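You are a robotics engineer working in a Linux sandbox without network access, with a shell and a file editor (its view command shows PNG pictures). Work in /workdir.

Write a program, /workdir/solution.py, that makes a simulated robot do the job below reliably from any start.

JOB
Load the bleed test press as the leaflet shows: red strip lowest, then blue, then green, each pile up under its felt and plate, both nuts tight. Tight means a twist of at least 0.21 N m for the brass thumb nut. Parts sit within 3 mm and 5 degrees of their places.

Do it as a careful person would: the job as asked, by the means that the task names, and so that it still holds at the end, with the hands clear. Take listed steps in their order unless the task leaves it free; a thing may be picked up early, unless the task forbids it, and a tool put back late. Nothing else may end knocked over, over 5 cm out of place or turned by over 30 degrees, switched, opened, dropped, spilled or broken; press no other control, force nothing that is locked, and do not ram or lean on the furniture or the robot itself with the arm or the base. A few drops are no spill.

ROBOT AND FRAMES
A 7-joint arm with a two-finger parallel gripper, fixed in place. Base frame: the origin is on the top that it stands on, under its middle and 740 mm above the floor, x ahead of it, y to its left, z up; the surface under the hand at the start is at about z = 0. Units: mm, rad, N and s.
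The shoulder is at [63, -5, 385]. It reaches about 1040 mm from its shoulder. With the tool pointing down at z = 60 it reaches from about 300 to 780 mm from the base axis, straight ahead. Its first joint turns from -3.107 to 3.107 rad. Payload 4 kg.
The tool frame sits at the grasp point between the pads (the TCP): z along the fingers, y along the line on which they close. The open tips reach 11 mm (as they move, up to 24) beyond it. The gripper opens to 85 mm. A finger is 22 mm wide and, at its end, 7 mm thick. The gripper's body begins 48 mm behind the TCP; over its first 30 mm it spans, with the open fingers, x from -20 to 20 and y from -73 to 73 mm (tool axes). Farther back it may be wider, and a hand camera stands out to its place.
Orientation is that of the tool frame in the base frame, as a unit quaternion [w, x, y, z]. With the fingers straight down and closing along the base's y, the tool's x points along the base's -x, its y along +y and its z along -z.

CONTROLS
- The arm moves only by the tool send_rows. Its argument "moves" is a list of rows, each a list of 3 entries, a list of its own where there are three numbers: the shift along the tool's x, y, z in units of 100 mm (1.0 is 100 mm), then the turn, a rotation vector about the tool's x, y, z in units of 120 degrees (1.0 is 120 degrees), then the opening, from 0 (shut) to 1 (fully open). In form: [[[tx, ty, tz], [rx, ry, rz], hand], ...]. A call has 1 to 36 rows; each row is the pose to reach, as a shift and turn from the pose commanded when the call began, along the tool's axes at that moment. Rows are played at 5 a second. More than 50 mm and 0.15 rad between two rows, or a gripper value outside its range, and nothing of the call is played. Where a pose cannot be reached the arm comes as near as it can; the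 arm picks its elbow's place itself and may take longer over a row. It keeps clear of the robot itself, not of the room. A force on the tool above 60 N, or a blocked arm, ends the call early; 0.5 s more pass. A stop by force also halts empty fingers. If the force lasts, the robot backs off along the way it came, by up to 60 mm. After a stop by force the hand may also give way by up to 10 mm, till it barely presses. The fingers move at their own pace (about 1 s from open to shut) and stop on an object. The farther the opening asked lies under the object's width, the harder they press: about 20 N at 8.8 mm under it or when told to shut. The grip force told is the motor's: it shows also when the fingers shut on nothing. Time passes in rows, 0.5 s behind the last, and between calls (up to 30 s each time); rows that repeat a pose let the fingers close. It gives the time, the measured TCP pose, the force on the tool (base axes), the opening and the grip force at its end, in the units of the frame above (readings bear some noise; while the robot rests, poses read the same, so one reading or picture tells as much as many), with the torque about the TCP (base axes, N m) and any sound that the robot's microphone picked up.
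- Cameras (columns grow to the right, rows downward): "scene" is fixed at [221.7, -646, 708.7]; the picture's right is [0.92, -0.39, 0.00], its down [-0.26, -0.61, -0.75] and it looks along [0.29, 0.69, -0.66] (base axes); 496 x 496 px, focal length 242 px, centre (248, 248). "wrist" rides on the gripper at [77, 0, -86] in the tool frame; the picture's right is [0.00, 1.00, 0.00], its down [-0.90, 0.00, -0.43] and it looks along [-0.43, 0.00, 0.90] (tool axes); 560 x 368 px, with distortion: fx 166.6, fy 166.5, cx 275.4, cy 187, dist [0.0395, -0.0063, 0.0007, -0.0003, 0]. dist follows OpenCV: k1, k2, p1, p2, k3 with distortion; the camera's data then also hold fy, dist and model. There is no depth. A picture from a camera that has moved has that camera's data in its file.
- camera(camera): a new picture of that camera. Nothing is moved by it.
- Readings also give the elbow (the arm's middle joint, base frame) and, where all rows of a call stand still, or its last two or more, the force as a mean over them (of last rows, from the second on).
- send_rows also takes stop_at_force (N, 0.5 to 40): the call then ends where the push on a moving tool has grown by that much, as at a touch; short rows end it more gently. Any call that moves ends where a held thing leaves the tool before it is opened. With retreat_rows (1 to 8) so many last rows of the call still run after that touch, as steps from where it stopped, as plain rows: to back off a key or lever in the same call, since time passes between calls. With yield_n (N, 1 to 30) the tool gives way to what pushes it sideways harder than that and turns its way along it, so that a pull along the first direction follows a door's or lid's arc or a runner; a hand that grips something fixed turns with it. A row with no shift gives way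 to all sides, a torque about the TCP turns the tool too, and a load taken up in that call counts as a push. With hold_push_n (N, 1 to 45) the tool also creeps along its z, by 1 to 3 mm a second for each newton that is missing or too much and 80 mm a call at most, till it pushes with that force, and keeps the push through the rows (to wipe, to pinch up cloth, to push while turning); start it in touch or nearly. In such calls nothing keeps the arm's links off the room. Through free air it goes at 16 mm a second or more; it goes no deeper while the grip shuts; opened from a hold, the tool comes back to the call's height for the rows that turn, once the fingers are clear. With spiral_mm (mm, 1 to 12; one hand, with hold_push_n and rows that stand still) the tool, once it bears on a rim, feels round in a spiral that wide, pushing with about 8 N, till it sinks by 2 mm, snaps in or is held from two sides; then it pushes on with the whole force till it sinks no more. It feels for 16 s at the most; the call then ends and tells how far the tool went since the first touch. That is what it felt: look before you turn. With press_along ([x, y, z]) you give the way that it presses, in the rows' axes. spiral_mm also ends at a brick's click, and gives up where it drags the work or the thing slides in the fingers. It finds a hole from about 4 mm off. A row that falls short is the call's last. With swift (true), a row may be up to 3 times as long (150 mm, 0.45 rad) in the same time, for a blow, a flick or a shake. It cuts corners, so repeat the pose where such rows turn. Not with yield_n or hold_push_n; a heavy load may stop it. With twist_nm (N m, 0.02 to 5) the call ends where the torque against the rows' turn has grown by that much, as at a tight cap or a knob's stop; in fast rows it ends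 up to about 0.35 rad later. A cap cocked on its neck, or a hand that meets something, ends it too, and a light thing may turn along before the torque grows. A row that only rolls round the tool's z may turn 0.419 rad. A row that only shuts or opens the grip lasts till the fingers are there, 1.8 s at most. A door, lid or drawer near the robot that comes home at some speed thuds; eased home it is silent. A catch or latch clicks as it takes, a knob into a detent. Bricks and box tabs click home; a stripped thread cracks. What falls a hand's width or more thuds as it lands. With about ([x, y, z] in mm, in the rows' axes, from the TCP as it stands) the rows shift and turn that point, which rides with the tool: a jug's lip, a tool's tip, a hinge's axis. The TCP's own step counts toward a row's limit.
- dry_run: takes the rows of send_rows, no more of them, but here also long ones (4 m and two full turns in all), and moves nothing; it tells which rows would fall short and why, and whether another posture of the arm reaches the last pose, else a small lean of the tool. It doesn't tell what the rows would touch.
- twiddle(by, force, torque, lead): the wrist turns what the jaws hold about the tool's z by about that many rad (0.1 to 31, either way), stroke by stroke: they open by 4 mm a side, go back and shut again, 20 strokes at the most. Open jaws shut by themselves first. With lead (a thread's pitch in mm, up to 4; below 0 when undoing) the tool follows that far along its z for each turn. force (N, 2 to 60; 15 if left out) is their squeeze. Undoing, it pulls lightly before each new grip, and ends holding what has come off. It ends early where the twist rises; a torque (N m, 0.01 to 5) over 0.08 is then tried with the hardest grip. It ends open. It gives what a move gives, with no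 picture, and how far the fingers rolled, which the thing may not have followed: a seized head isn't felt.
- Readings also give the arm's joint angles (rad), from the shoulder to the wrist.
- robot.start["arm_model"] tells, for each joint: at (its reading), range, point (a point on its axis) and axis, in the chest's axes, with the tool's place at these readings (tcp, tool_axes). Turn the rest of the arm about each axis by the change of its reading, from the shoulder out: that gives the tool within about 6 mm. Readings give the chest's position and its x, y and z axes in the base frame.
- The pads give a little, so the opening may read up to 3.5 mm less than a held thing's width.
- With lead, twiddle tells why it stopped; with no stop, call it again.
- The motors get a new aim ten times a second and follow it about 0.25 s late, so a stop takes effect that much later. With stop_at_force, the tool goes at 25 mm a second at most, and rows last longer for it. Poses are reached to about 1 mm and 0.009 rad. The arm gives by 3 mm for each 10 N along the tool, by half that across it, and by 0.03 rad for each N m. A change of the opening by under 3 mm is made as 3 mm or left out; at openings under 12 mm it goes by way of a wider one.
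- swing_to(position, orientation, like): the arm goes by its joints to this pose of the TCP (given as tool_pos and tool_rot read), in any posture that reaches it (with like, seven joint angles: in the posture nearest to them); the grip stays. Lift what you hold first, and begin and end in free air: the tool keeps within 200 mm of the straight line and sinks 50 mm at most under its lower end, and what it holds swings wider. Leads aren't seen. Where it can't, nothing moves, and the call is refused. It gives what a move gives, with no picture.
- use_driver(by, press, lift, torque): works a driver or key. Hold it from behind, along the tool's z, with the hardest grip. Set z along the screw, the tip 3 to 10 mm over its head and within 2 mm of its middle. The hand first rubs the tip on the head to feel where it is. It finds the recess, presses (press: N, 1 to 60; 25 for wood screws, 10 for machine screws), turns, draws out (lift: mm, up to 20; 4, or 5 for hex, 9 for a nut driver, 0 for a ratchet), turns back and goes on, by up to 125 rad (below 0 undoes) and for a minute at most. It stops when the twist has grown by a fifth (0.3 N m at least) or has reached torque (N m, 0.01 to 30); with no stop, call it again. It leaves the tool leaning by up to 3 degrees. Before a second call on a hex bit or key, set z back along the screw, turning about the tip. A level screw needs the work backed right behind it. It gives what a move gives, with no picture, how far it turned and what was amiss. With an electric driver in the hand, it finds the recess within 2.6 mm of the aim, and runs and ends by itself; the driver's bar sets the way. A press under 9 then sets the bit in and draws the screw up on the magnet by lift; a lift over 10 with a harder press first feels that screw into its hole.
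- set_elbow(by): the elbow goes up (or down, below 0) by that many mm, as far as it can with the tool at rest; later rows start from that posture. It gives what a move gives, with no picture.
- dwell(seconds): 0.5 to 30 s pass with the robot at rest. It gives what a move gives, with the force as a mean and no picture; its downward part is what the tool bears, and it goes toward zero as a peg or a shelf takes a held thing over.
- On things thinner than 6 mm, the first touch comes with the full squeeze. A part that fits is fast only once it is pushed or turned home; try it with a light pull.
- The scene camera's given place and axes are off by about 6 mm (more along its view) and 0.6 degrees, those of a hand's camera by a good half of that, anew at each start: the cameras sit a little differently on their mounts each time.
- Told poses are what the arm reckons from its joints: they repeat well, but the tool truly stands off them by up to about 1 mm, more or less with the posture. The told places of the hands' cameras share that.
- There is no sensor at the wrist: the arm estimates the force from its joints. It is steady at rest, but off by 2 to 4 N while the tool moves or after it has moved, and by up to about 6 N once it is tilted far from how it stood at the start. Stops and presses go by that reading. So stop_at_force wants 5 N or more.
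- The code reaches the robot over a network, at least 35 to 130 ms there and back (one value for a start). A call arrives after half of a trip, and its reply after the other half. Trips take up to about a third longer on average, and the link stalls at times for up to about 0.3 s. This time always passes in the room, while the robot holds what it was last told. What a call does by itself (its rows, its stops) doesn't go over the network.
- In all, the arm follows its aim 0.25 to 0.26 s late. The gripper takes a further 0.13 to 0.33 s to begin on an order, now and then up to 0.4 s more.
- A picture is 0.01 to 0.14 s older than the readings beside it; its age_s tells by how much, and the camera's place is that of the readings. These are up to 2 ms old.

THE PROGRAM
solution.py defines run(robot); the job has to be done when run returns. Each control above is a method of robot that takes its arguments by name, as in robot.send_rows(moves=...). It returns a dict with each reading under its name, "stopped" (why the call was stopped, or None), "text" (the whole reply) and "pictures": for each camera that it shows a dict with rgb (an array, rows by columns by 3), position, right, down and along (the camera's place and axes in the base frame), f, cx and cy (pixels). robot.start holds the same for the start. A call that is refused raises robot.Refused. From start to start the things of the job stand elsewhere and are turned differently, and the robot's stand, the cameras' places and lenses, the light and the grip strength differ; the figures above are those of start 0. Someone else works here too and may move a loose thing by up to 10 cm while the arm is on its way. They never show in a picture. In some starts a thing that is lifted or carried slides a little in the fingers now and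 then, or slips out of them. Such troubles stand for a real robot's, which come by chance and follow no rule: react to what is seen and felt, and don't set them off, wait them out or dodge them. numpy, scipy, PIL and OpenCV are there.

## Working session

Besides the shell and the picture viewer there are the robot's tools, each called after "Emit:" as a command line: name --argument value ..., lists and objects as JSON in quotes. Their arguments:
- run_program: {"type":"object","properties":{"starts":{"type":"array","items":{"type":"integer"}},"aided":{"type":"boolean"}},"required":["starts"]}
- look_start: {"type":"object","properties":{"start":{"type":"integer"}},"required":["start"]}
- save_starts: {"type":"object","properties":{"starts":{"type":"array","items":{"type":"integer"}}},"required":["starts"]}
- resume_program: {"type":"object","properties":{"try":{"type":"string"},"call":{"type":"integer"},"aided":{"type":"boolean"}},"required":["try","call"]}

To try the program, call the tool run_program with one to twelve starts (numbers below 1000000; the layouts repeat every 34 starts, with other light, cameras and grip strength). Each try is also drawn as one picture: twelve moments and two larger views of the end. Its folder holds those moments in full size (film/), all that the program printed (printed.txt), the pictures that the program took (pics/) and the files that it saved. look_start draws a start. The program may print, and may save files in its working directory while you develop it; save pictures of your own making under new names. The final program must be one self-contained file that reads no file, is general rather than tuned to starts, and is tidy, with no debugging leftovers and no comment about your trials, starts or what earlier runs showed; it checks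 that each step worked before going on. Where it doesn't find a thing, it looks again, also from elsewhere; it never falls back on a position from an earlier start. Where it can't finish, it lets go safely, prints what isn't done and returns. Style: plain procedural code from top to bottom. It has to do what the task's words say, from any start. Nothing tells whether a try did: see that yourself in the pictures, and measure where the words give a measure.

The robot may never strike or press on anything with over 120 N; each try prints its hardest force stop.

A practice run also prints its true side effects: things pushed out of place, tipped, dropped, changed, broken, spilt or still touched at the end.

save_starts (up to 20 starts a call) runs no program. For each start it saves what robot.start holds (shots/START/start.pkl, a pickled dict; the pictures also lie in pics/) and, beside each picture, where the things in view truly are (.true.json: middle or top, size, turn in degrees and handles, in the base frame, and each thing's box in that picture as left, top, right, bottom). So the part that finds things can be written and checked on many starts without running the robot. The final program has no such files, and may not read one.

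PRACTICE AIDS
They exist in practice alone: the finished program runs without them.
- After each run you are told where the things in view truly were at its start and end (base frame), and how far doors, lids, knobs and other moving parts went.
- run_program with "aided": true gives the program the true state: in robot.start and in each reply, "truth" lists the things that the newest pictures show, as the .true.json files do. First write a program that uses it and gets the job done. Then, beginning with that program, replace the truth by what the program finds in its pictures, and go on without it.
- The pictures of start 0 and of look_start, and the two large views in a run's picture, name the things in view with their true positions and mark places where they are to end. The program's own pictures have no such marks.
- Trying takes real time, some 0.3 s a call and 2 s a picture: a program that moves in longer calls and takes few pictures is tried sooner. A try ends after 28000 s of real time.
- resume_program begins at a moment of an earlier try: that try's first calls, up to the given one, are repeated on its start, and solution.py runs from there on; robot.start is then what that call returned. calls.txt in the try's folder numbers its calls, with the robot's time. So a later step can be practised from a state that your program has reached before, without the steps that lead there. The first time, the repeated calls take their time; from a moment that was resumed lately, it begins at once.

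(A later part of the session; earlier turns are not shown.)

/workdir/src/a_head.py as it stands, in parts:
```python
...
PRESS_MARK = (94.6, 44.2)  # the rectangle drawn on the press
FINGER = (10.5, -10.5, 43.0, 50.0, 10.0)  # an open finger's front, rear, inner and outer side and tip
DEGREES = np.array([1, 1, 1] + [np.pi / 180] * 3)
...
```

```bash
cd /workdir && cat src/f_steps.py src/z_debug.py
```

```text
# ---------------------------------------------------------------- taking stock

def upright(point, height, swivel=0.0):
    """The tool pointing down over a point, its camera turned by swivel from straight away from the arm."""
    away = point[:2] - job.arm.points[0][:2]
    return shift(*point[:2], height) @ turn(z=np.arctan2(away[1], away[0]) + swivel) @ DOWN


def look_round(point, height):
    swivels = np.array([2.2, 0.75, -0.75, -2.2]) * (1 if job.joints[6] > 0 else -1)
    return [look() for swivel in swivels if travel(upright(point, height, swivel))]


def find_work_area(views):
    """The point between the specimens and the plates, or None."""
    spots = [spot(views, kind, job.tool[:3, 3], 600, KINDS[kind].rest, fixed_blocks())[0] for kind in ("green strip", "plate")]
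    if min(score for score, _ in spots) < 0.25 or apart(spots[0][1], spots[1][1]) > 750:
        return None
    return (spots[0][1][:3, 3] + spots[1][1][:3, 3]) / 2


def find_press():
    """Find the press and the leaflet, and fit the hand camera's seat on the press. Give the views taken."""
    start = job.robot.start["pictures"]
    views = [as_view(start["scene"]), as_view(start["wrist"], job.opening)]
    rise(320)
    for attempt in range(4):
        centre = find_work_area(views)
        if centre is None:
            centre = job.tool[:3, 3] * [0.9, 0.9, 1]
        job.centre = centre
        high = look_round(centre, 320)
        views += high
        for score, pose in spot(high, "press", centre, 260, 0, fixed_blocks(), 2) if high else ():
            rough = fit(high, "press", pose, (5, 5, 0, 0, 0, 3))
            if score > 0.35 and rough.share > 0.4:
                job.press, job.centre = rough.pose, rough.pose[:3, 3]
                low = look_round(job.centre, 150)
                exact = fit(high + low, "press", job.press, (5, 5, 0, 0, 0, 3), reaches=(5, 3, 2, 1.5), calibrate=True)
                if exact.share > 0.6:
                    job.press = exact.pose
                    job.leaflet = find_leaflet(high + low)
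                    return high + low
                job.press, job.eye = None, np.eye(4)
                rise(320)
        views.append(look("scene"))
    raise RuntimeError("the press was not found")


def overlaps(pose, other, kind):
    length, width, _ = KINDS[kind].size
    x, y, _ = np.abs((inv(other) @ pose)[:3, 3])
    return x < length / 2 + 4 and y < width / 2 + 4


def take_stock(views):
    """Note where the parts lie that are still to go in."""
    wanted = STACK[job.stacked:] + ["nut"] * (2 - len(job.nutted))
    blocks = fixed_blocks() + press_blocks()[:2]
    job.parts = []
    for kind in sorted(set(wanted)):
        count = wanted.count(kind)
        found = spot(views, kind, job.centre, 470, KINDS[kind].rest, blocks, count + 3)
        for score, pose in found:
            taken = overlaps(pose, job.press, "press") or any(overlaps(pose, part.pose, part.kind) for part in job.parts)
            if score > 0.3 and not taken and count:
                job.parts.append(Record(kind=kind, pose=pose))
                count -= 1


def search_again(widely):
    """Look over the table anew, at need also from around the press and with the fixed camera."""
    rise()
    set_jaws(85)
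    views = look_round(job.centre, 300)
    for x, y in ((-200, -60), (0, -180), (200, -60), (0, 60)) if widely else ():
        point = carry(job.press, np.array([[x, -y * away_from_leaflet(), 0]]))[0]
        if travel(upright(point, 320)):
            views.append(look())
    take_stock(views + [look("scene")] * widely)


def check_press(view, hidden=(), tolerance=0.0):
    """Follow the press, should it have shifted."""
    blocks = [block(job.press, 146, 58, 19, job.level + 1)] * bool(job.stacked) + list(hidden)
    seen = fit([view], "press", job.press, (3, 3, 0.5, 0, 0, 2), blocks, (3, 2, 1.5))
    if seen.share > 0.5 and apart(seen.pose, job.press) + 60 * abs(yaw_of(inv(job.press) @ seen.pose)) > tolerance:
        job.press = shift(z=-seen.pose[2, 3]) @ seen.pose
    return seen.share > 0.3


# ---------------------------------------------------------------- picking up

def locate(part):
    """The pose of a part under the hand, or None if it isn't there."""
    view, kind = look(), part.kind
    score, pose = spot([view], kind, part.pose[:3, 3], 30, part.pose[2, 3])[0]
    if score < 0.25:
        return None
    pose = min((pose @ facing for facing in facings(kind)), key=lambda pose: abs(yaw_of(inv(part.pose) @ pose)))
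    seen = fit([view], kind, pose, (4, 4, 0, 0, 0, 4 * (kind != "nut")))
    return seen.pose if seen.share > 0.45 else None


def holding(kind):
    return abs(job.opening - KINDS[kind].width) < 4


def pick_up(kind, seat):
    """Take up a part of this kind so that it can go to its seat in the press. Give the grasp, or None."""
    spec = KINDS[kind]
    for _ in range(3):
        parts = [part for part in job.parts if part.kind == kind]
        plan = plan_move(parts, job.press @ seat) if parts else None
        if plan is None:
            return None
        part = plan.part
        set_jaws(spec.width + 16)
        pose = locate(part) if travel(plan.pick.path[0], plan.pick.joints) else None
        if pose is None:
            return None
        change, part.pose = six_of(inv(part.pose) @ pose), pose
        if np.linalg.norm(change[:3]) + 80 * np.linalg.norm(change[3:]) < 12:
            break
    else:
        return None
    path = pick_path(pose @ plan.pick.facing, plan.grasp, plan.pick.sidestep)
    move(path[1], path[2])
    settle(path[2], 0.6)
    if move(path[3], step=3, stop_at_force=8):
        settle(path[3], 0.8)
        grasp = inv(pose @ plan.pick.facing) @ job.tool
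        set_jaws(max(spec.width - 10, 0) if spec.width > 20 else 0)
        if holding(kind):
            job.parts, job.origin = [other for other in job.parts if other is not part], path
            if move(*path[2::-1], step=20) and holding(kind):
                return shift(grasp[0, 3], 0, grasp[2, 3]) @ shift(*-plan.grasp[:3, 3]) @ plan.grasp
            return None
        set_jaws(spec.width + 16)
    move(*path[2::-1])
    return None


def measure_hold(view, kind, grasp):
    """The grasp as the picture shows it, since a part may slide in the fingers."""
    pose = job.tool @ inv(grasp)
    pose = best_outline(view, kind, pose, grid(np.arange(-14, 14.1, 0.7), 0, 0, 0, 0, 0))
    seen = fit([view], kind, pose, (3, 0.5, 0.2, 0, 0.2, 0.5 * (kind != "nut")), reaches=(2.5, 1.5))
    return inv(seen.pose) @ job.tool if seen.share > 0.4 else grasp


# ---------------------------------------------------------------- putting in

def lower_onto_posts(kind, place, grasp):
    """Thread a held part's holes over the posts and lower it to its place."""
    def at(height):
        return shift(z=height - place[2, 3]) @ place @ grasp

    move(at(POST_TOP + 4), step=10)
    settle(at(POST_TOP + 4), 0.2)
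    if not move(at(POST_TOP - 6), step=1, stop_at_force=6):
        return False
    if kind == "nut":
        move(at(place[2, 3] - 2), step=1, stop_at_force=6)
    else:
        move(at(place[2, 3] + 0.5), step=3.5, stop_at_force=9)
    return job.tool[2, 3] < at(place[2, 3] + 4)[2, 3]


def lower_between_posts(kind, place, grasp):
    """Lower a held strip or felt to just over its place."""
    move(shift(z=POST_TOP + 6 - place[2, 3]) @ place @ grasp)
    if not move(shift(z=14) @ place @ grasp, step=5, stop_at_force=8):
        return False
    grasp = measure_hold(look(), kind, grasp)
    move(shift(z=3.5) @ place @ grasp, step=3, stop_at_force=8)
    settle(shift(z=3.5) @ place @ grasp)
    move(shift(z=0.8) @ place @ grasp, step=1, stop_at_force=6)
    return True


def put_in(kind, seat, grasp):
    """Bring the held part to its seat in the press and let go; tell whether that worked."""
    plan = plan_place(kind, job.press @ seat, grasp)
    facing = inv(job.press @ seat) @ plan.pose
    if not travel(plan.path[0], plan.joints, load_balls(kind, inv(grasp))):
        return False
    for _ in range(5):
        if not holding(kind):
            return False
        view = look()
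        grasp = measure_hold(view, kind, grasp)
        length, width, height = KINDS[kind].size
        check_press(view, [block(job.tool @ inv(grasp), length + 6, width + 6, -1, height + 1)], 1.5)
        place = job.press @ seat @ facing
        beside, above, _ = place_path(place, grasp)
        move(above)
        lower = lower_onto_posts if KINDS[kind].holes else lower_between_posts
        if lower(kind, place, grasp) and holding(kind):
            set_jaws(KINDS[kind].width + 12)
            move(shift(z=above[2, 3] - job.tool[2, 3]) @ job.tool)
            return True
        move(shift(z=above[2, 3] - job.tool[2, 3]) @ job.tool, beside, step=15)
    return False


def lies_right(kind, seat):
    """Look at the part just put in. One that lies askew counts as loose again."""
    view = look()
    check_press(view)
    if KINDS[kind].holes:
        return True
    place = job.press @ seat
    posts = press_blocks()[2:4]
    pose = best_outline(view, kind, place, grid(np.arange(-9, 9.1), np.arange(-6, 6.1), 0, 0, 0, np.arange(-6, 6.1, 2)), posts)
    seen = fit([view], kind, pose, (3, 3, 0, 0, 0, 3), posts, (2, 1.5))
    if apart(seen.pose, place) < 1.8 and abs(yaw_of(inv(place) @ seen.pose)) < np.radians(3):
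        return True
    job.parts.append(Record(kind=kind, pose=seen.pose))
    return False


def bring(kind, seat):
    """Get one part from the table to its seat in the press."""
    for attempt in range(6):
        grasp = pick_up(kind, seat)
        if grasp is not None and put_in(kind, seat, grasp):
            if lies_right(kind, seat):
                return
        else:
            let_go()
            search_again(widely=attempt > 0)
    raise RuntimeError(f"a {kind} could not be put in")


def let_go():
    """Lay a part that is still held back where it was taken from, and lift the hand."""
    if job.opening > job.jaws + 4 and job.origin is not None:
        rise()
        travel(job.origin[0])
        move(*job.origin[1:3])
        move(shift(z=1) @ job.origin[3], step=2, stop_at_force=6)
        set_jaws(job.opening + 14)
        move(*job.origin[2::-1])
    rise()


# ---------------------------------------------------------------- the nuts

def nut_grip(x, swivel=STROKE / 2):
    """The tool's pose around the nut on a post."""
    return upright((job.press @ shift(x))[:3, 3], job.nutted[x] + KINDS["nut"].tip + tip_reach(28), swivel)


def roll(angle, pace=0.4, lead=0.0, wait=0, **options):
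    angles = np.r_[np.zeros(wait), np.linspace(0, angle, int(abs(angle) / pace + 0.99) + 1)[1:]]
    return play([np.array([0, 0, lead * angle / (2 * np.pi), 0, 0, angle]) for angle in angles], **options)


def reach_nut(x):
    """Set the open fingers around the nut on a post, rolled back for a stroke."""
    rise()
    set_jaws(40)
    travel(upright((job.press @ shift(x))[:3, 3], 155))
    check_press(look())
    roll(-STROKE / 2)
    move(nut_grip(x), step=4, stop_at_force=8)
    settle(nut_grip(x))


def stroke(x, angle, pace, **options):
    """Grip the nut, turn it, let go and roll back. Give how far the hand turned and whether the nut resisted."""
    set_jaws(0)
    if not holding("nut"):
        raise RuntimeError("a nut is not on its post")
    before = job.tool
    resisted = not roll(angle, pace, PITCH, **options)
    angle = six_of(inv(before) @ job.tool)[5]
    job.nutted[x] = max(job.nutted[x] - angle * PITCH / (2 * np.pi), job.level)
    job.jaws = 35
    roll(-angle, wait=2)
    settle(nut_grip(x), 0.9)
    return angle, resisted


def tighten(x):
    """Turn a nut slowly till it stands the twist twice running; tell whether it does."""
    held = 0
    for _ in range(8):
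        angle, resisted = stroke(x, 1.2, 0.04, twist_nm=TIGHT)
        held = held + 1 if resisted else 0
        if held == 2:
            return True
    return False


def fasten_nuts():
    """Run both nuts down to the bar before either is tightened, so that the bar stays level."""
    for x in (POST_X, -POST_X):
        bring("nut", shift(x, 0, job.level + THREAD))
        job.nutted[x] = job.level + THREAD
        reach_nut(x)
        while job.nutted[x] > job.level + 1:
            stroke(x, STROKE, 0.4)
    for x in (-POST_X, POST_X):
        reach_nut(x)
        for _ in range(10):
            if stroke(x, STROKE, 0.15, twist_nm=SNUG)[1]:
                break
    tight = {}
    for x in (POST_X, -POST_X, POST_X):
        reach_nut(x)
        tight[x] = tighten(x)
    rise()
    if not all(tight.values()):
        raise RuntimeError("the nuts did not come tight")


# ---------------------------------------------------------------- the job

def run(robot):
    job.robot, job.arm, job.eye = robot, read_arm_model(robot.start), np.eye(4)
    job.press = job.leaflet = job.origin = None
    job.parts, job.boards, job.nutted = [], [], {}
    job.stacked, job.level = 0, KINDS["press"].size[2]
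    note(robot.start)
    job.jaws, job.centre = job.opening, job.tool[:3, 3]
    try:
        take_stock(find_press())
        job.boards = [block(part.pose, *np.add(KINDS[part.kind].size[:2], (16, 36)), -17, -12)
                      for part in job.parts if KINDS[part.kind].rest]
        for kind in STACK:
            bring(kind, shift(z=job.level))
            job.stacked += 1
            job.level += KINDS[kind].size[2]
        fasten_nuts()
        print("The press is loaded and both nuts are tight.")
    except (RuntimeError, robot.Refused) as trouble:
        let_go()
        print(f"Not done: {', '.join(STACK[job.stacked:] + ['tightening the nuts'])}. Reason: {trouble}.")
    rise(220)


# ======================= DEBUG (development builds only)
import pickle, time
np.set_printoptions(precision=1, suppress=True, linewidth=200)
DBG = Record(views=[], t=0, truth=[], reply=None)
NM = {'red carpet strip': 'red strip', 'blue carpet strip': 'blue strip', 'green carpet strip': 'green strip', 'white felt pad': 'felt', 'clear press plate': 'plate', 'blue pressure bar': 'bar', 'brass thumb nut': 'nut', 'bleed test press': 'press'}
def fp(p): return '(%.1f %.1f %.1f y%.1f t%.1f)' % (*p[:3, 3], np.degrees(yaw_of(p)), np.degrees(np.arccos(min(1, abs(p[2, 2])))))
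def near(kind, pose):
    c = (pose @ shift(z=KINDS[kind].size[2] / 2))[:3, 3]
    T = [t for t in DBG.truth if NM.get(t['name']) == kind]
    if not T: return ''
    t = min(T, key=lambda t: np.linalg.norm(t['centre'] - c))
    d = pose[:3, :3].T @ (c - t['centre'])
    return 'err[%.1f %.1f z%.1f y%.1f] tilt %s' % (d[0], d[1], c[2] - t['centre'][2] + {'bar': 8, 'press': 46}.get(kind, 0), 0 if kind == 'nut' else np.degrees(wrap(yaw_of(pose) - np.radians(t['yaw']), np.pi)), t['tilt'])
def say(*a): print('%6.1f' % DBG.t, *a, flush=True)
_note = note
def note(reply):
    DBG.t = reply['t']; DBG.reply = reply; r = _note(reply)
    if reply['stopped'] or 'out of reach' in reply['text']: say('  STOP', str(reply['stopped'])[:70], fp(job.tool), 'F', reply['ft_force'], 'T', reply['ft_torque'][2], 'op', reply['opening'], 'REACH' * ('out of reach' in reply['text']))
    for k in reply:
        if 'sound' in k or 'heard' in k: say('  SOUND', reply[k])
    return r
def look(camera='wrist'):
    r = job.robot.camera(camera=camera); pic = r['pictures'][camera]; DBG.truth = r.get('truth', [])
    import inspect
    rec = dict(pic=pic, opening=job.opening if camera == 'wrist' else None, tool=job.tool, truth=DBG.truth, t=DBG.t, by=[f.function for f in inspect.stack()[1:5]], job={k: v for k, v in vars(job).items() if k != 'robot'})
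    rec['pic'] = dict(pic, rgb=cv2.imencode('.png', pic['rgb'])[1])
    pickle.dump(rec, open('v%03d.pkl' % len(DBG.views), 'wb')); DBG.views.append(1)
    v = as_view(pic, rec['opening']); v.n = len(DBG.views) - 1
    return v
_fit = fit
def fit(views, kind, pose, *a, **k):
    import inspect
    r = _fit(views, kind, pose, *a, **k)
    by = inspect.stack()[1].function
    say('  fit', by, kind, 'v', getattr(views[-1], 'n', '?'), fp(r.pose), 'share %.2f e %.2f' % (r.share, r.error), near(kind, r.pose))
    if k.get('calibrate'): say('  eye', six_of(job.eye) * [1, 1, 1, 573, 573, 573])
    return r
_spot = spot
def spot(views, kind, centre, span, *a, **k):
    r = _spot(views, kind, centre, span, *a, **k)
    if span > 100 or r[0][0] < 0.45: say('  spot', kind, ' '.join('%.2f(%d,%d)' % (s, *p[:2, 3]) for s, p in r))
    return r
_plan_move = plan_move
def plan_move(parts, place):
    r = _plan_move(parts, place)
    say('PLAN', parts[0].kind, 'NONE' if r is None else 'cost %.0f lean %.0f side %d at %s' % (r.cost, np.degrees(np.arcsin(-r.grasp[0, 2])), r.pick.sidestep, fp(r.part.pose)))
    return r
_travel = travel
def travel(pose, joints=None, *a):
    t = DBG.t; r = _travel(pose, joints, *a)
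    if not r or joints is not None and np.abs(joints - job.joints).max() > 0.15: say('  TRAVEL', r, fp(pose), 'want', joints, 'got', job.joints)
    return r
_mh = measure_hold
def measure_hold(view, kind, grasp):
    r = _mh(view, kind, grasp); say('  hold change', six_of(grasp @ inv(r)) * [1, 1, 1, 57, 57, 57], 'nominal', near(kind, job.tool @ inv(grasp)), 'op', job.opening); return r
_fl = find_leaflet
def find_leaflet(views):
    r = _fl(views); say('  leaflet', fp(r @ shift(y=96)), [(t['centre'], t['yaw']) for t in DBG.truth if t['name'] == 'leaflet']); return r
_stroke = stroke
def stroke(*a, **k):
    r = _stroke(*a, **k); say('NUT', a, k, '%.2f' % r[0], r[1], job.joints, fp(job.tool)); return r
_pu = pick_up
def pick_up(*a):
    r = _pu(*a); say('PICK', a[0], r is not None, 'op', job.opening, 'grip', DBG.reply['grip_force']); return r
_pi = put_in
def put_in(*a):
    r = _pi(*a); say('PUT', a[0], r); return r
```

```bash
cd /workdir && cat dev.py t7.py sv.py tr.py; ls runs runs/017*| head -60; nproc; free -g
```

```text
import sys,time,os,glob,pickle
os.environ['OMP_NUM_THREADS']='1'
exec(''.join(open(f).read() for f in sorted(glob.glob('/workdir/src/[a-y]_*.py'))))
from kin0 import truth
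np.set_printoptions(precision=2,suppress=True,linewidth=200)
NM={'red carpet strip':'red strip','blue carpet strip':'blue strip','green carpet strip':'green strip','white felt pad':'felt','clear press plate':'plate','blue pressure bar':'bar','brass thumb nut':'nut','bleed test press':'press'}
PT=lambda t:shift(*t['centre'][:2],t['foot_top_z'][0])@turn(z=np.radians(t['yaw']))
def rundir(run): return glob.glob(f'/workdir/runs/{run:03d}_*' if isinstance(run,int) else f'/workdir/runs/{run[0]:03d}_start{run[1]}')[0]
def loadv(run,n):
    r=pickle.load(open(rundir(run)+f'/v{n:03d}.pkl','rb'))
    if r['pic']['rgb'].ndim<3: r['pic']['rgb']=cv2.imdecode(r['pic']['rgb'],-1)
    for k,v in r['job'].items(): setattr(job,k,v)
    job.tool=r['tool']
    if r['opening'] is not None: job.opening=r['opening']
    if np.linalg.norm(job.eye[:3,3])<40: job.eye=EYES.get(rundir(run),shift(76.8,0,-85.8)@turn(y=np.radians(-25.48))@turn(z=np.pi/2))
    v=as_view(r['pic'],r['opening'] is not None); v.raw=r['pic']['rgb'][...,:3]; v.truth=r['truth']; v.by=r['by']; v.t=r['t']; v.n=n
    return v
def crop(v,kind,pose,S=6,marks=True,pad=14,extra=None):
    L,W,H=KINDS[kind].size
    box=np.array([(x*L/2,y*W/2,z) for x in(-1,1) for y in (-1,1) for z in (0,H)])
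    px=project(v,carry(pose,box)); lo=np.maximum(px.min(0)-pad,0).astype(int); hi=np.minimum(px.max(0)+pad,v.raw.shape[1::-1]).astype(int)
    im=cv2.resize(np.ascontiguousarray(v.raw[lo[1]:hi[1],lo[0]:hi[0]]),None,fx=S,fy=S,interpolation=cv2.INTER_CUBIC)
    if marks:
        pts=edges_in(v,kind,pose,()).points if extra is None else extra
        for p in project(v,carry(pose,pts)):
            cv2.circle(im,tuple(((p-lo+0.5)*S).astype(int)),1,(255,255,0),-1)
    cv2.putText(im,str(v.n),(2,12),0,0.45,(255,255,255),1)
    return im
def sheet(ims,out,cols=2):
    h=max(i.shape[0] for i in ims);w=max(i.shape[1] for i in ims)
    rows=-(-len(ims)//cols);M=np.zeros((rows*h,cols*w,3),np.uint8)
    for k,i in enumerate(ims): M[k//cols*h:k//cols*h+i.shape[0],k%cols*w:k%cols*w+i.shape[1]]=i
    cv2.imwrite(out,M[...,::-1])
def tpose(v,kind,near=None):
    T=[t for t in v.truth if NM.get(t['name'])==kind]
    if near is not None: T.sort(key=lambda t:np.linalg.norm(np.array(t['centre'])-near[:3]))
    t=T[0]; return shift(*t['centre'][:2],t['centre'][2]-KINDS[kind].size[2]/2-{'bar':8,'press':46}.get(kind,0))@turn(z=np.radians(t['yaw']))
EYES=pickle.load(open('/workdir/eyes.pkl','rb')) if os.path.exists('/workdir/eyes.pkl') else {}
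from dev import *
import dev
EYES.clear()
def finger_view(views):
    return Record(**{**vars(views[0]), "rgb": np.sort([view.rgb for view in views], 0)[-2], "pose": np.eye(4), "opening": None})
data=[]
for run,first,N in (((15,0),0,8),((17,2),0,8),((17,9),0,8),((17,18),5,8),((17,6),0,8),((17,7),0,4),((17,8),0,4)):
    vs=[loadv(run,n) for n in range(first,first+N)]
    f=finger_view(vs); t=time.time()
    p=best_outline([f],'fingers',np.eye(4),(4,4,7,0,0,0)); r=fit([f],'fingers',p,(3,3,3,0,0,0.3))
    e0=job.eye; job.eye=inv(r.pose)@job.eye; print(run,'fingers',six_of(inv(e0)@job.eye)/DEGREES,round(r.share,2),round(time.time()-t,1))
    P=tpose(vs[-1],'press'); rough=fit(vs[:4],'press',P,(5,5,0,0,0,3))
    ex=fit(vs,'press',rough.pose,(5,5,0,0,0,3),reaches=(4,3,2,1.5),fingers=f)
    print('   rough %.2f exact %.2f'%(rough.share,ex.share),six_of(inv(P)@ex.pose)/DEGREES,'eye',six_of(inv(e0)@job.eye)/DEGREES)
    O=[edges_in(v,'press',ex.pose,()) for v in vs]; H=edges_in(f,'fingers',np.eye(4),())
    for o in O: seek_edges(o,ex.pose,1.5)
    seek_edges(H,np.eye(4),3); print('   ',misfit(H,np.eye(4)).round(1)[::2])
    data.append((O,H,ex.pose,job.eye,N)); EYES[rundir(run)]=job.eye
pickle.dump(EYES,open('eyes.pkl','wb'))
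F0=np.array(FINGER)
def res(x):
    dev.FINGER=F0+x[:5]; pts=finger_outline()[:,:3]; out=[x[:5]/1.5]
    for k,(O,H,P,E,N) in enumerate(data):
        y=x[5+9*k:14+9*k]; job.eye=E@nudge(y[:6]*DEGREES); P2=P@shift(y[6],y[7])@turn(z=np.radians(y[8])); H.points=pts
        out+=[misfit(o,P2)*o.found/0.4/3 for o in O]+[misfit(H,np.eye(4))*H.found/0.4, six_of(inv(e0)@job.eye)/DEGREES/[4,4,8,.3,.3,.3]]
    return np.concatenate(out)
r=least_squares(res,np.zeros(5+9*len(data)),loss='soft_l1'); print(F0+r.x[:5]); print(r.x[5:].reshape(-1,9))
# sv.py run start n n n : sheet of views
from dev import *
run=(int(sys.argv[1]),int(sys.argv[2]))
ims=[]
for n in map(int,sys.argv[3:]):
    v=loadv(run,n); im=np.ascontiguousarray(v.raw); cv2.putText(im,f'{n} {v.t} {v.by[0]}',(2,12),0,0.45,(255,255,0),1); ims.append(im)
sheet(ims,'pics/a.png',3 if len(ims)>4 else 2)
# tr.py run start kind : truth changes
from dev import *
run=(int(sys.argv[1]),int(sys.argv[2])); last=[]
for n in range(len(glob.glob(rundir(run)+'/v*.pkl'))):
    v=loadv(run,n)
    for t in v.truth:
        k=NM.get(t['name'],t['name'])
        if len(sys.argv)>3 and sys.argv[3] not in k: continue
        key=(k,np.array(t['centre']),t['tilt'],t['yaw'])
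        if not any(l[0]==k and np.abs(l[1]-key[1]).max()<1.5 and abs(l[2]-key[2])<2 and (k=='nut' or abs(l[3]-key[3])<2) for l in last):
            if n>7: print(n,v.t,v.by[0][:10],k,t['centre'],'yaw',t['yaw'],'tilt',t['tilt'])
            last.append(key)
runs:
002_start1
004_start0
005_start0
006_start0
007_start0
008_start0
009_start0
010_start0
011_start0
012_start0
013_start0
014_start0
015_start0
016_start1
016_start2
016_start3
016_start4
017_start1
017_start10
017_start12
017_start18
017_start2
017_start3
017_start4
017_start5
017_start6
017_start7
017_start8
017_start9

runs/017_start1:
film
film.png
pics
printed.txt
solution.py

runs/017_start10:
film
film.png
pics
printed.txt
solution.py

runs/017_start12:
film
film.png
pics
printed.txt
solution.py

runs/017_start18:
calls.txt
film
film.png
pics
printed.txt
solution.py
v000.pkl
2
               total        used        free      shared  buff/cache   available
Mem:               3           0           3           0           0           3
Swap:              0           0           0
```

View /workdir/start0/pics/000_scene.png

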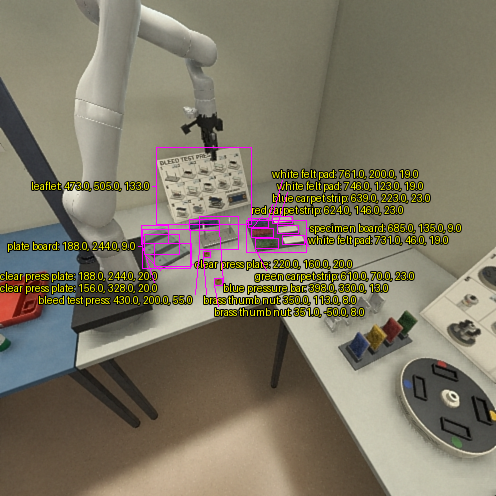

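```bash
cd /workdir && sed -i 's/^FINGER = (10.5, -10.5, 43.0, 50.0, 10.0)/FINGER = (9.8, -9.5, 42.3, 50.4, 9.4)/' src/a_head.py && time python3 t7.py
```

```text
(15, 0) fingers [-1.04  0.48 -2.66 -0.   -0.17  0.35] 1.0 0.1
   rough 0.46 exact 0.90 [-0.37 -0.09  0.    0.    0.    0.04] eye [-1.66 -0.5  -2.48 -0.51  0.12  0.35]
    [ 0.2  0.1  0.1 -0.   0.1  0.1  0.2  0.1 -0.   0.1  0.1  0.1  0.2  0.2  0.   0.   0.2 -0.  -0.1  0.2]
(17, 2) fingers [-2.98 -0.46 -3.48 -0.   -0.16  0.33] 1.0 0.1
   rough 0.52 exact 0.91 [ 0.58 -0.2   0.    0.    0.   -0.09] eye [-3.87 -0.8  -3.36 -0.19  0.25  0.34]
    [ 0.   0.1  0.1  0.2  0.  -0.1  0.3  0.1  0.1  0.  -0.   0.   0.1  0.1 -0.   0.1  0.2 -0.1 -0.2  0.4]
(17, 9) fingers [-1.58 -1.09  5.69 -0.   -0.01  0.01] 1.0 0.1
   rough 0.89 exact 0.95 [-0.    0.04  0.    0.    0.    0.04] eye [-2.11 -0.86  5.67  0.11  0.24 -0.01]
    [-0.1 -0.2 -0.1 -0.   0.  -0.1  0.2  0.1  0.  -0.2 -0.1 -0.  -0.  -0.  -0.2 -0.   0.2 -0.1 -0.2 -0.1]
(17, 18) fingers [ 0.58  0.63 -9.35 -0.   -0.01  0.01] 1.0 0.1
   rough 0.55 exact 0.94 [ 0.24 -0.8   0.    0.    0.   -0.05] eye [-0.81  0.34 -9.36 -0.12  0.56 -0.09]
    [ 0.  -0.1  0.   0.2  0.  -0.1  0.   0.  -0.  -0.1  0.  -0.   0.1  0.1 -0.1 -0.  -0.  -0.  -0.1  0. ]
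(17, 6) fingers [ 2.64  1.61 -3.86 -0.   -0.11  0.23] 1.0 0.1
   rough 0.60 exact 0.95 [ 0.58 -1.27  0.    0.    0.   -0.03] eye [ 1.74  1.19 -3.57 -0.18  0.3   0.25]
    [-0.1 -0.2 -0.   0.  -0.1 -0.2  0.1 -0.1 -0.1  0.1 -0.1 -0.1  0.1 -0.2 -0.2 -0.1 -0.2 -0.3 -0.3 -0. ]
(17, 7) fingers [ 1.67  2.5   2.64 -0.    0.05 -0.1 ] 1.0 0.1
   rough 0.46 exact 0.97 [ 0.31  0.36  0.    0.    0.   -0.13] eye [ 0.37  1.75  2.81 -0.39  0.61 -0.22]
    [-0.  -0.1 -0.1  0.1  0.  -0.1  0.1  0.  -0.  -0.1 -0.   0.   0.1  0.1 -0.1 -0.   0.1  0.  -0.  -0.1]
(17, 8) fingers [ 2.23  4.45 -0.24 -0.   -0.19  0.4 ] 1.0 0.1
   rough 0.55 exact 0.97 [-0.63 -0.45  0.    0.    0.   -0.04] eye [ 1.32  4.01 -0.18 -0.23  0.21  0.38]
    [-0.1 -0.1 -0.1 -0.   0.1  0.   0.1 -0.  -0.   0.   0.1 -0.  -0.1 -0.1  0.  -0.1  0.1  0.  -0.  -0.1]
[ 9.99 -9.2  42.12 50.26  9.02]
[[-0.01  0.06  0.06  0.01 -0.   -0.02  0.01 -0.    0.02]
 [-0.05  0.07  0.04  0.01  0.02 -0.03  0.02 -0.04 -0.01]
 [ 0.    0.04 -0.02 -0.01  0.   -0.   -0.   -0.04 -0.04]
 [ 0.03  0.11  0.08  0.03 -0.01  0.02  0.04 -0.01 -0.05]
 [-0.11  0.1  -0.04  0.01  0.03 -0.04  0.02 -0.07 -0.03]
 [ 0.06  0.07 -0.    0.01 -0.02  0.02  0.02 -0.01 -0.02]
 [-0.05  0.05  0.02  0.01  0.01 -0.02 -0.03 -0.03  0.01]]
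real	0m7.016s
user	0m6.543s
sys	0m0.336s
```

```bash
cd /workdir && python3 sv.py 17 2 0 5 8 9 10 11 && cut -c1-190 runs/017_start2/printed.txt | head -70
```

```text
   0.0   spot green strip 0.55(599,152)
   0.0   spot plate 0.67(186,335)
  23.2   spot press 0.69(428,249) 0.28(424,331)
  23.2   fit find_press press v 3 (429.7 249.1 0.0 y0.1 t0.0) share 0.76 e 0.50 err[-0.3 -0.9 z0.0 y0.1] tilt 0
  41.4   fit find_press press v 7 (429.9 249.3 0.0 y-0.2 t0.0) share 0.89 e 0.22 err[-0.1 -0.7 z0.0 y-0.2] tilt 0
  41.4   eye [-3.8 -0.8 -3.4 -1.7  2.   4.7]
  41.4   leaflet (418.0 557.6 0.0 y4.8 t0.0) [([347.0, 555.0, 133.0], 5.0)]
  41.4   spot bar 0.89(421,385) 0.56(679,283) 0.13(481,419) 0.13(385,439)
  41.4   spot blue strip 0.79(660,284) 0.50(398,382) 0.22(478,366) 0.04(372,350)
  41.4   spot felt 0.67(742,162) 0.55(708,94) 0.50(774,232) 0.40(140,-91) 0.39(544,-141) 0.35(520,-211)
  41.4   spot green strip 0.78(596,144) 0.03(582,190) 0.03(606,100) 0.00(124,176)
  41.4   spot nut 0.88(301,237) 0.86(347,129) 0.08(489,-140) 0.08(401,-136) 0.05(487,-200)
  41.4   spot plate 0.81(177,157) 0.73(183,245) 0.73(187,333) 0.07(137,109) 0.06(227,381) 0.05(141,387)
  41.4   spot red strip 0.77(628,214) 0.08(478,-157) 0.07(146,-125) 0.06(308,238)
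  41.4 PLAN red strip cost 1 lean -0 side 0 at (628.7 214.1 17.0 y156.0 t0.0)
  72.6   fit locate red strip v 8 (631.0 214.7 17.0 y155.8 t0.0) share 0.50 e 0.48 err[-0.1 0.3 z-0.5 y0.8] tilt 0
  81.2 PICK red strip True op 40.0 grip 29.9
  84.2   fit measure_hold red strip v 9 (429.1 149.0 130.7 y-0.2 t0.3) share 0.90 e 0.27 err[0.1 -1.0 z0.2 y-0.2] tilt 0
  84.2   hold change [-0.3 -0.5  0.   0.  -0.1  0.2] nominal err[0.4 -0.5 z0.2 y-0.3] tilt 0 op 40.0
  84.2   fit check_press press v 9 (430.0 249.0 -0.2 y-0.3 t0.0) share 1.00 e 0.28 err[-0.0 -1.0 z-0.2 y-0.3] tilt 0
  90.5   fit measure_hold red strip v 10 (430.1 249.8 31.7 y0.2 t0.2) share 0.81 e 0.46 err[0.1 -0.2 z0.2 y0.2] tilt 0
  90.5   hold change [-0.1  0.2  0.1 -0.  -0.   0.3] nominal err[0.2 -0.3 z0.1 y-0.1] tilt 0 op 40.0
  97.8 PUT red strip True
  97.8   fit check_press press v 11 (429.9 249.2 -0.4 y-0.1 t0.0) share 0.71 e 0.51 err[-0.1 -0.8 z-0.4 y-0.1] tilt 0
  97.8   fit lies_right red strip v 11 (430.2 249.2 18.0 y-0.9 t0.0) share 0.77 e 0.40 err[0.2 -0.8 z-0.5 y0.1] tilt 0
  97.8 PLAN felt cost 1 lean -0 side 0 at (708.7 94.1 17.0 y156.0 t0.0)
 102.8   fit locate felt v 12 (710.6 91.6 17.0 y155.2 t0.0) share 1.00 e 0.14 err[-0.2 1.4 z0.0 y0.2] tilt 0
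 113.0 PICK felt True op 40.0 grip 31.8
 116.5   fit measure_hold felt v 13 (428.5 148.6 129.5 y-0.5 t0.0) share 0.76 e 0.33 err[-0.5 -0.4 z-0.5 y-0.5] tilt 1
 116.5   hold change [-1.2 -0.4 -0.1 -0.  -0.  -0.2] nominal err[0.7 0.0 z-0.4 y-0.2] tilt 1 op 40.0
 116.5   fit check_press press v 13 (429.9 248.3 0.2 y-0.2 t0.0) share 1.00 e 0.11 err[-0.1 -1.7 z0.2 y-0.2] tilt 0
 122.4   fit measure_hold felt v 14 (429.9 248.7 43.0 y-0.0 t0.2) share 0.71 e 0.47 err[-1.1 -1.3 z0.0 y-0.0] tilt 1
 122.4   hold change [-0.1 -0.3 -0.1 -0.  -0.2 -0. ] nominal err[-1.0 -0.9 z0.2 y-0.0] tilt 1 op 40.0
 131.2 PUT felt True
 131.2   fit check_press press v 15 (430.2 249.2 -0.1 y-0.2 t0.0) share 1.00 e 0.13 err[0.2 -0.8 z-0.1 y-0.2] tilt 0
 131.2   fit lies_right felt v 15 (430.5 248.9 29.0 y0.5 t0.0) share 0.62 e 0.49 err[-0.5 -1.1 z0.0 y0.5] tilt 0
 131.2 PLAN plate cost 2 lean -0 side 0 at (187.7 333.1 17.0 y176.0 t0.0)
 136.2   fit locate plate v 16 (185.0 334.4 17.0 y176.8 t0.0) share 0.54 e 0.49 err[0.9 0.6 z-0.5 y-0.2] tilt 0
 145.8 PICK plate True op 56.0 grip 30.6
 150.0   fit measure_hold plate v 17 (430.3 149.0 130.2 y0.1 t0.1) share 0.62 e 0.66 err[0.3 -0.0 z-0.3 y0.1] tilt 0
 150.0   hold change [ 0.3  0.2 -0.   0.   0.   0.6] nominal err[-0.0 -0.2 z-0.3 y-0.5] tilt 0 op 56.0
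 150.0   fit check_press press v 17 (430.1 248.5 0.1 y-0.2 t0.0) share 1.00 e 0.16 err[0.1 -1.5 z0.1 y-0.2] tilt 0
 163.2 PUT plate True
 163.2   fit check_press press v 18 (429.7 249.1 0.0 y-0.1 t0.0) share 0.90 e 0.15 err[-0.3 -0.9 z0.0 y-0.1] tilt 0
 163.2 PLAN blue strip cost 1 lean -0 side 0 at (660.7 284.1 17.0 y156.0 t0.0)
 169.1   fit locate blue strip v 19 (662.4 286.7 17.0 y155.3 t0.0) share 0.38 e 0.55 err[0.8 -0.4 z-0.5 y0.3] tilt 0
 169.1 PICK blue strip False op 56.8 grip 0.1
 192.6   spot bar 0.90(421,385) 0.55(679,283) 0.13(481,421) 0.13(373,349)
 192.6   spot blue strip 0.79(660,286) 0.58(402,382) 0.23(482,368) 0.04(674,240)
 192.6   spot felt 0.66(742,162) 0.56(774,232) 0.50(546,-141) 0.36(522,-205) 0.34(136,-89)
 192.6   spot green strip 0.77(596,146) 0.04(606,102) 0.03(552,126) 0.00(858,144)
 192.6   spot nut 0.90(347,129) 0.89(301,237) 0.08(423,-134) 0.06(215,-132) 0.05(489,-202)
 192.6   spot plate 0.81(175,157) 0.70(181,245) 0.06(137,109) 0.06(421,239) 0.05(135,299)
 192.6 PLAN blue strip cost 1 lean -0 side 0 at (660.7 286.1 17.0 y156.0 t0.0)
 213.4   fit locate blue strip v 25 (663.8 286.2 17.0 y155.3 t0.0) share 0.50 e 0.49 err[-0.7 -0.5 z-0.5 y0.3] tilt 0
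 220.5 PICK blue strip True op 40.0 grip 29.8
 224.3   fit measure_hold blue strip v 26 (429.3 149.1 130.0 y-0.3 t0.3) share 0.73 e 0.36 err[0.3 -0.8 z0.5 y-0.3] tilt 0
 224.3   hold change [ 0.  -0.4  0.  -0.  -0.1  0.1] nominal err[0.3 -0.4 z0.5 y-0.3] tilt 0 op 40.0
 224.3   fit check_press press v 26 (430.2 248.3 -0.0 y-0.2 t0.0) share 1.00 e 0.10 err[0.2 -1.7 z-0.0 y-0.2] tilt 0
 229.7   fit measure_hold blue strip v 27 (429.0 249.2 51.4 y-0.2 t0.4) share 0.75 e 0.48 err[-0.0 -0.8 z-0.1 y-0.2] tilt 0
 229.7   hold change [-0.5 -0.   0.1 -0.  -0.  -0. ] nominal err[0.5 -0.8 z-0.2 y-0.2] tilt 0 op 40.0
 238.5 PUT blue strip True
 238.5   fit check_press press v 28 (430.1 249.0 -0.0 y-0.1 t0.0) share 1.00 e 0.12 err[0.1 -1.0 z-0.0 y-0.1] tilt 0
 238.5   fit lies_right blue strip v 28 (431.0 248.9 38.0 y0.4 t0.0) share 1.00 e 0.22 err[-0.0 -0.1 z0.5 y0.4] tilt 0
 238.5 PLAN felt cost 2 lean -0 side -20 at (742.7 162.1 17.0 y156.0 t0.0)
 243.9   fit locate felt v 29 (743.3 162.5 17.0 y155.0 t0.0) share 1.00 e 0.17 err[-0.5 0.4 z0.0 y0.0] tilt 0
 252.6 PICK felt True op 40.0 grip 31.3
 256.7   fit measure_hold felt v 30 (429.0 148.4 129.9 y-0.6 t0.1) share 0.48 e 0.51 err[0.0 -0.6 z-0.1 y-0.6] tilt 0
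 256.7   hold change [-0.8 -0.5 -0.3 -0.  -0.3 -0.3] nominal err[0.8 -0.1 z0.2 y-0.2] tilt 0 op 40.0
 256.7   fit check_press press v 30 (430.3 248.4 -0.0 y-0.2 t0.0) share 1.00 e 0.09 err[0.3 -1.6 z-0.0 y-0.2] tilt 0
```

```bash
cd /workdir && for i in 1 2 3; do v=$(python3 t7.py | tail -8 | head -1); echo $v; python3 - "$v" <<'E'
import sys,re
v=[float(x) for x in sys.argv[1].strip('[] ').split()]
s=open('src/a_head.py').read()
s=re.sub(r'^FINGER = \(.*?\)', 'FINGER = (%.1f, %.1f, %.1f, %.1f, %.1f)'%tuple(v), s, flags=re.M)
open('src/a_head.py','w').write(s)
E
done; grep ^FINGER src/a_head.py; python3 t7.py | grep -v '^    \['
```

```text
[ 9.99 -9.2 42.12 50.26 9.02]
[10.21 -8.92 41.99 50.11 8.7 ]
[10.41 -8.66 41.86 49.96 8.41]
FINGER = (10.4, -8.7, 41.9, 50.0, 8.4)  # an open finger's front, rear, inner and outer side and tip
(15, 0) fingers [-1.02  0.54 -2.75 -0.   -0.17  0.35] 1.0 0.1
   rough 0.46 exact 0.90 [-0.37 -0.08  0.    0.    0.    0.03] eye [-1.63 -0.43 -2.55 -0.5   0.11  0.35]
(17, 2) fingers [-2.96 -0.39 -3.56 -0.   -0.16  0.33] 1.0 0.1
   rough 0.53 exact 0.91 [ 0.58 -0.2   0.    0.    0.   -0.09] eye [-3.82 -0.72 -3.43 -0.18  0.24  0.33]
(17, 9) fingers [-1.57 -1.03  5.53 -0.   -0.01  0.01] 1.0 0.1
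   rough 0.89 exact 0.95 [-0.01  0.04  0.    0.    0.    0.04] eye [-2.08 -0.79  5.52  0.12  0.23 -0.01]
(17, 18) fingers [ 0.57  0.68 -9.39 -0.   -0.    0.01] 1.0 0.1
   rough 0.55 exact 0.94 [ 0.23 -0.8   0.    0.    0.   -0.05] eye [-0.8   0.42 -9.4  -0.11  0.56 -0.09]
(17, 6) fingers [ 2.62  1.65 -3.94 -0.   -0.11  0.23] 1.0 0.1
   rough 0.61 exact 0.95 [ 0.58 -1.26  0.    0.    0.   -0.04] eye [ 1.73  1.25 -3.66 -0.17  0.29  0.26]
(17, 7) fingers [ 1.65  2.53  2.5  -0.    0.05 -0.1 ] 1.0 0.1
   rough 0.47 exact 0.97 [ 0.32  0.37  0.    0.    0.   -0.13] eye [ 0.36  1.79  2.67 -0.39  0.61 -0.22]
(17, 8) fingers [ 2.21  4.47 -0.36 -0.   -0.19  0.4 ] 1.0 0.1
   rough 0.55 exact 0.97 [-0.64 -0.43  0.    0.    0.   -0.04] eye [ 1.31  4.02 -0.29 -0.23  0.21  0.38]
[10.57 -8.46 41.77 49.85  8.18]
[[-0.02 -0.    0.11  0.01  0.   -0.02  0.01 -0.    0.03]
 [-0.03  0.01  0.09  0.    0.01 -0.02  0.03 -0.05 -0.03]
 [-0.   -0.02  0.04 -0.01  0.   -0.    0.   -0.04 -0.04]
 [ 0.03  0.04  0.14  0.01 -0.01  0.02  0.03 -0.01 -0.05]
 [-0.12  0.03  0.03  0.    0.04 -0.05  0.01 -0.08 -0.03]
 [ 0.06  0.01  0.08  0.01 -0.02  0.02  0.02 -0.01 -0.02]
 [-0.05 -0.01  0.09  0.    0.01 -0.02 -0.02 -0.05  0.01]]
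```

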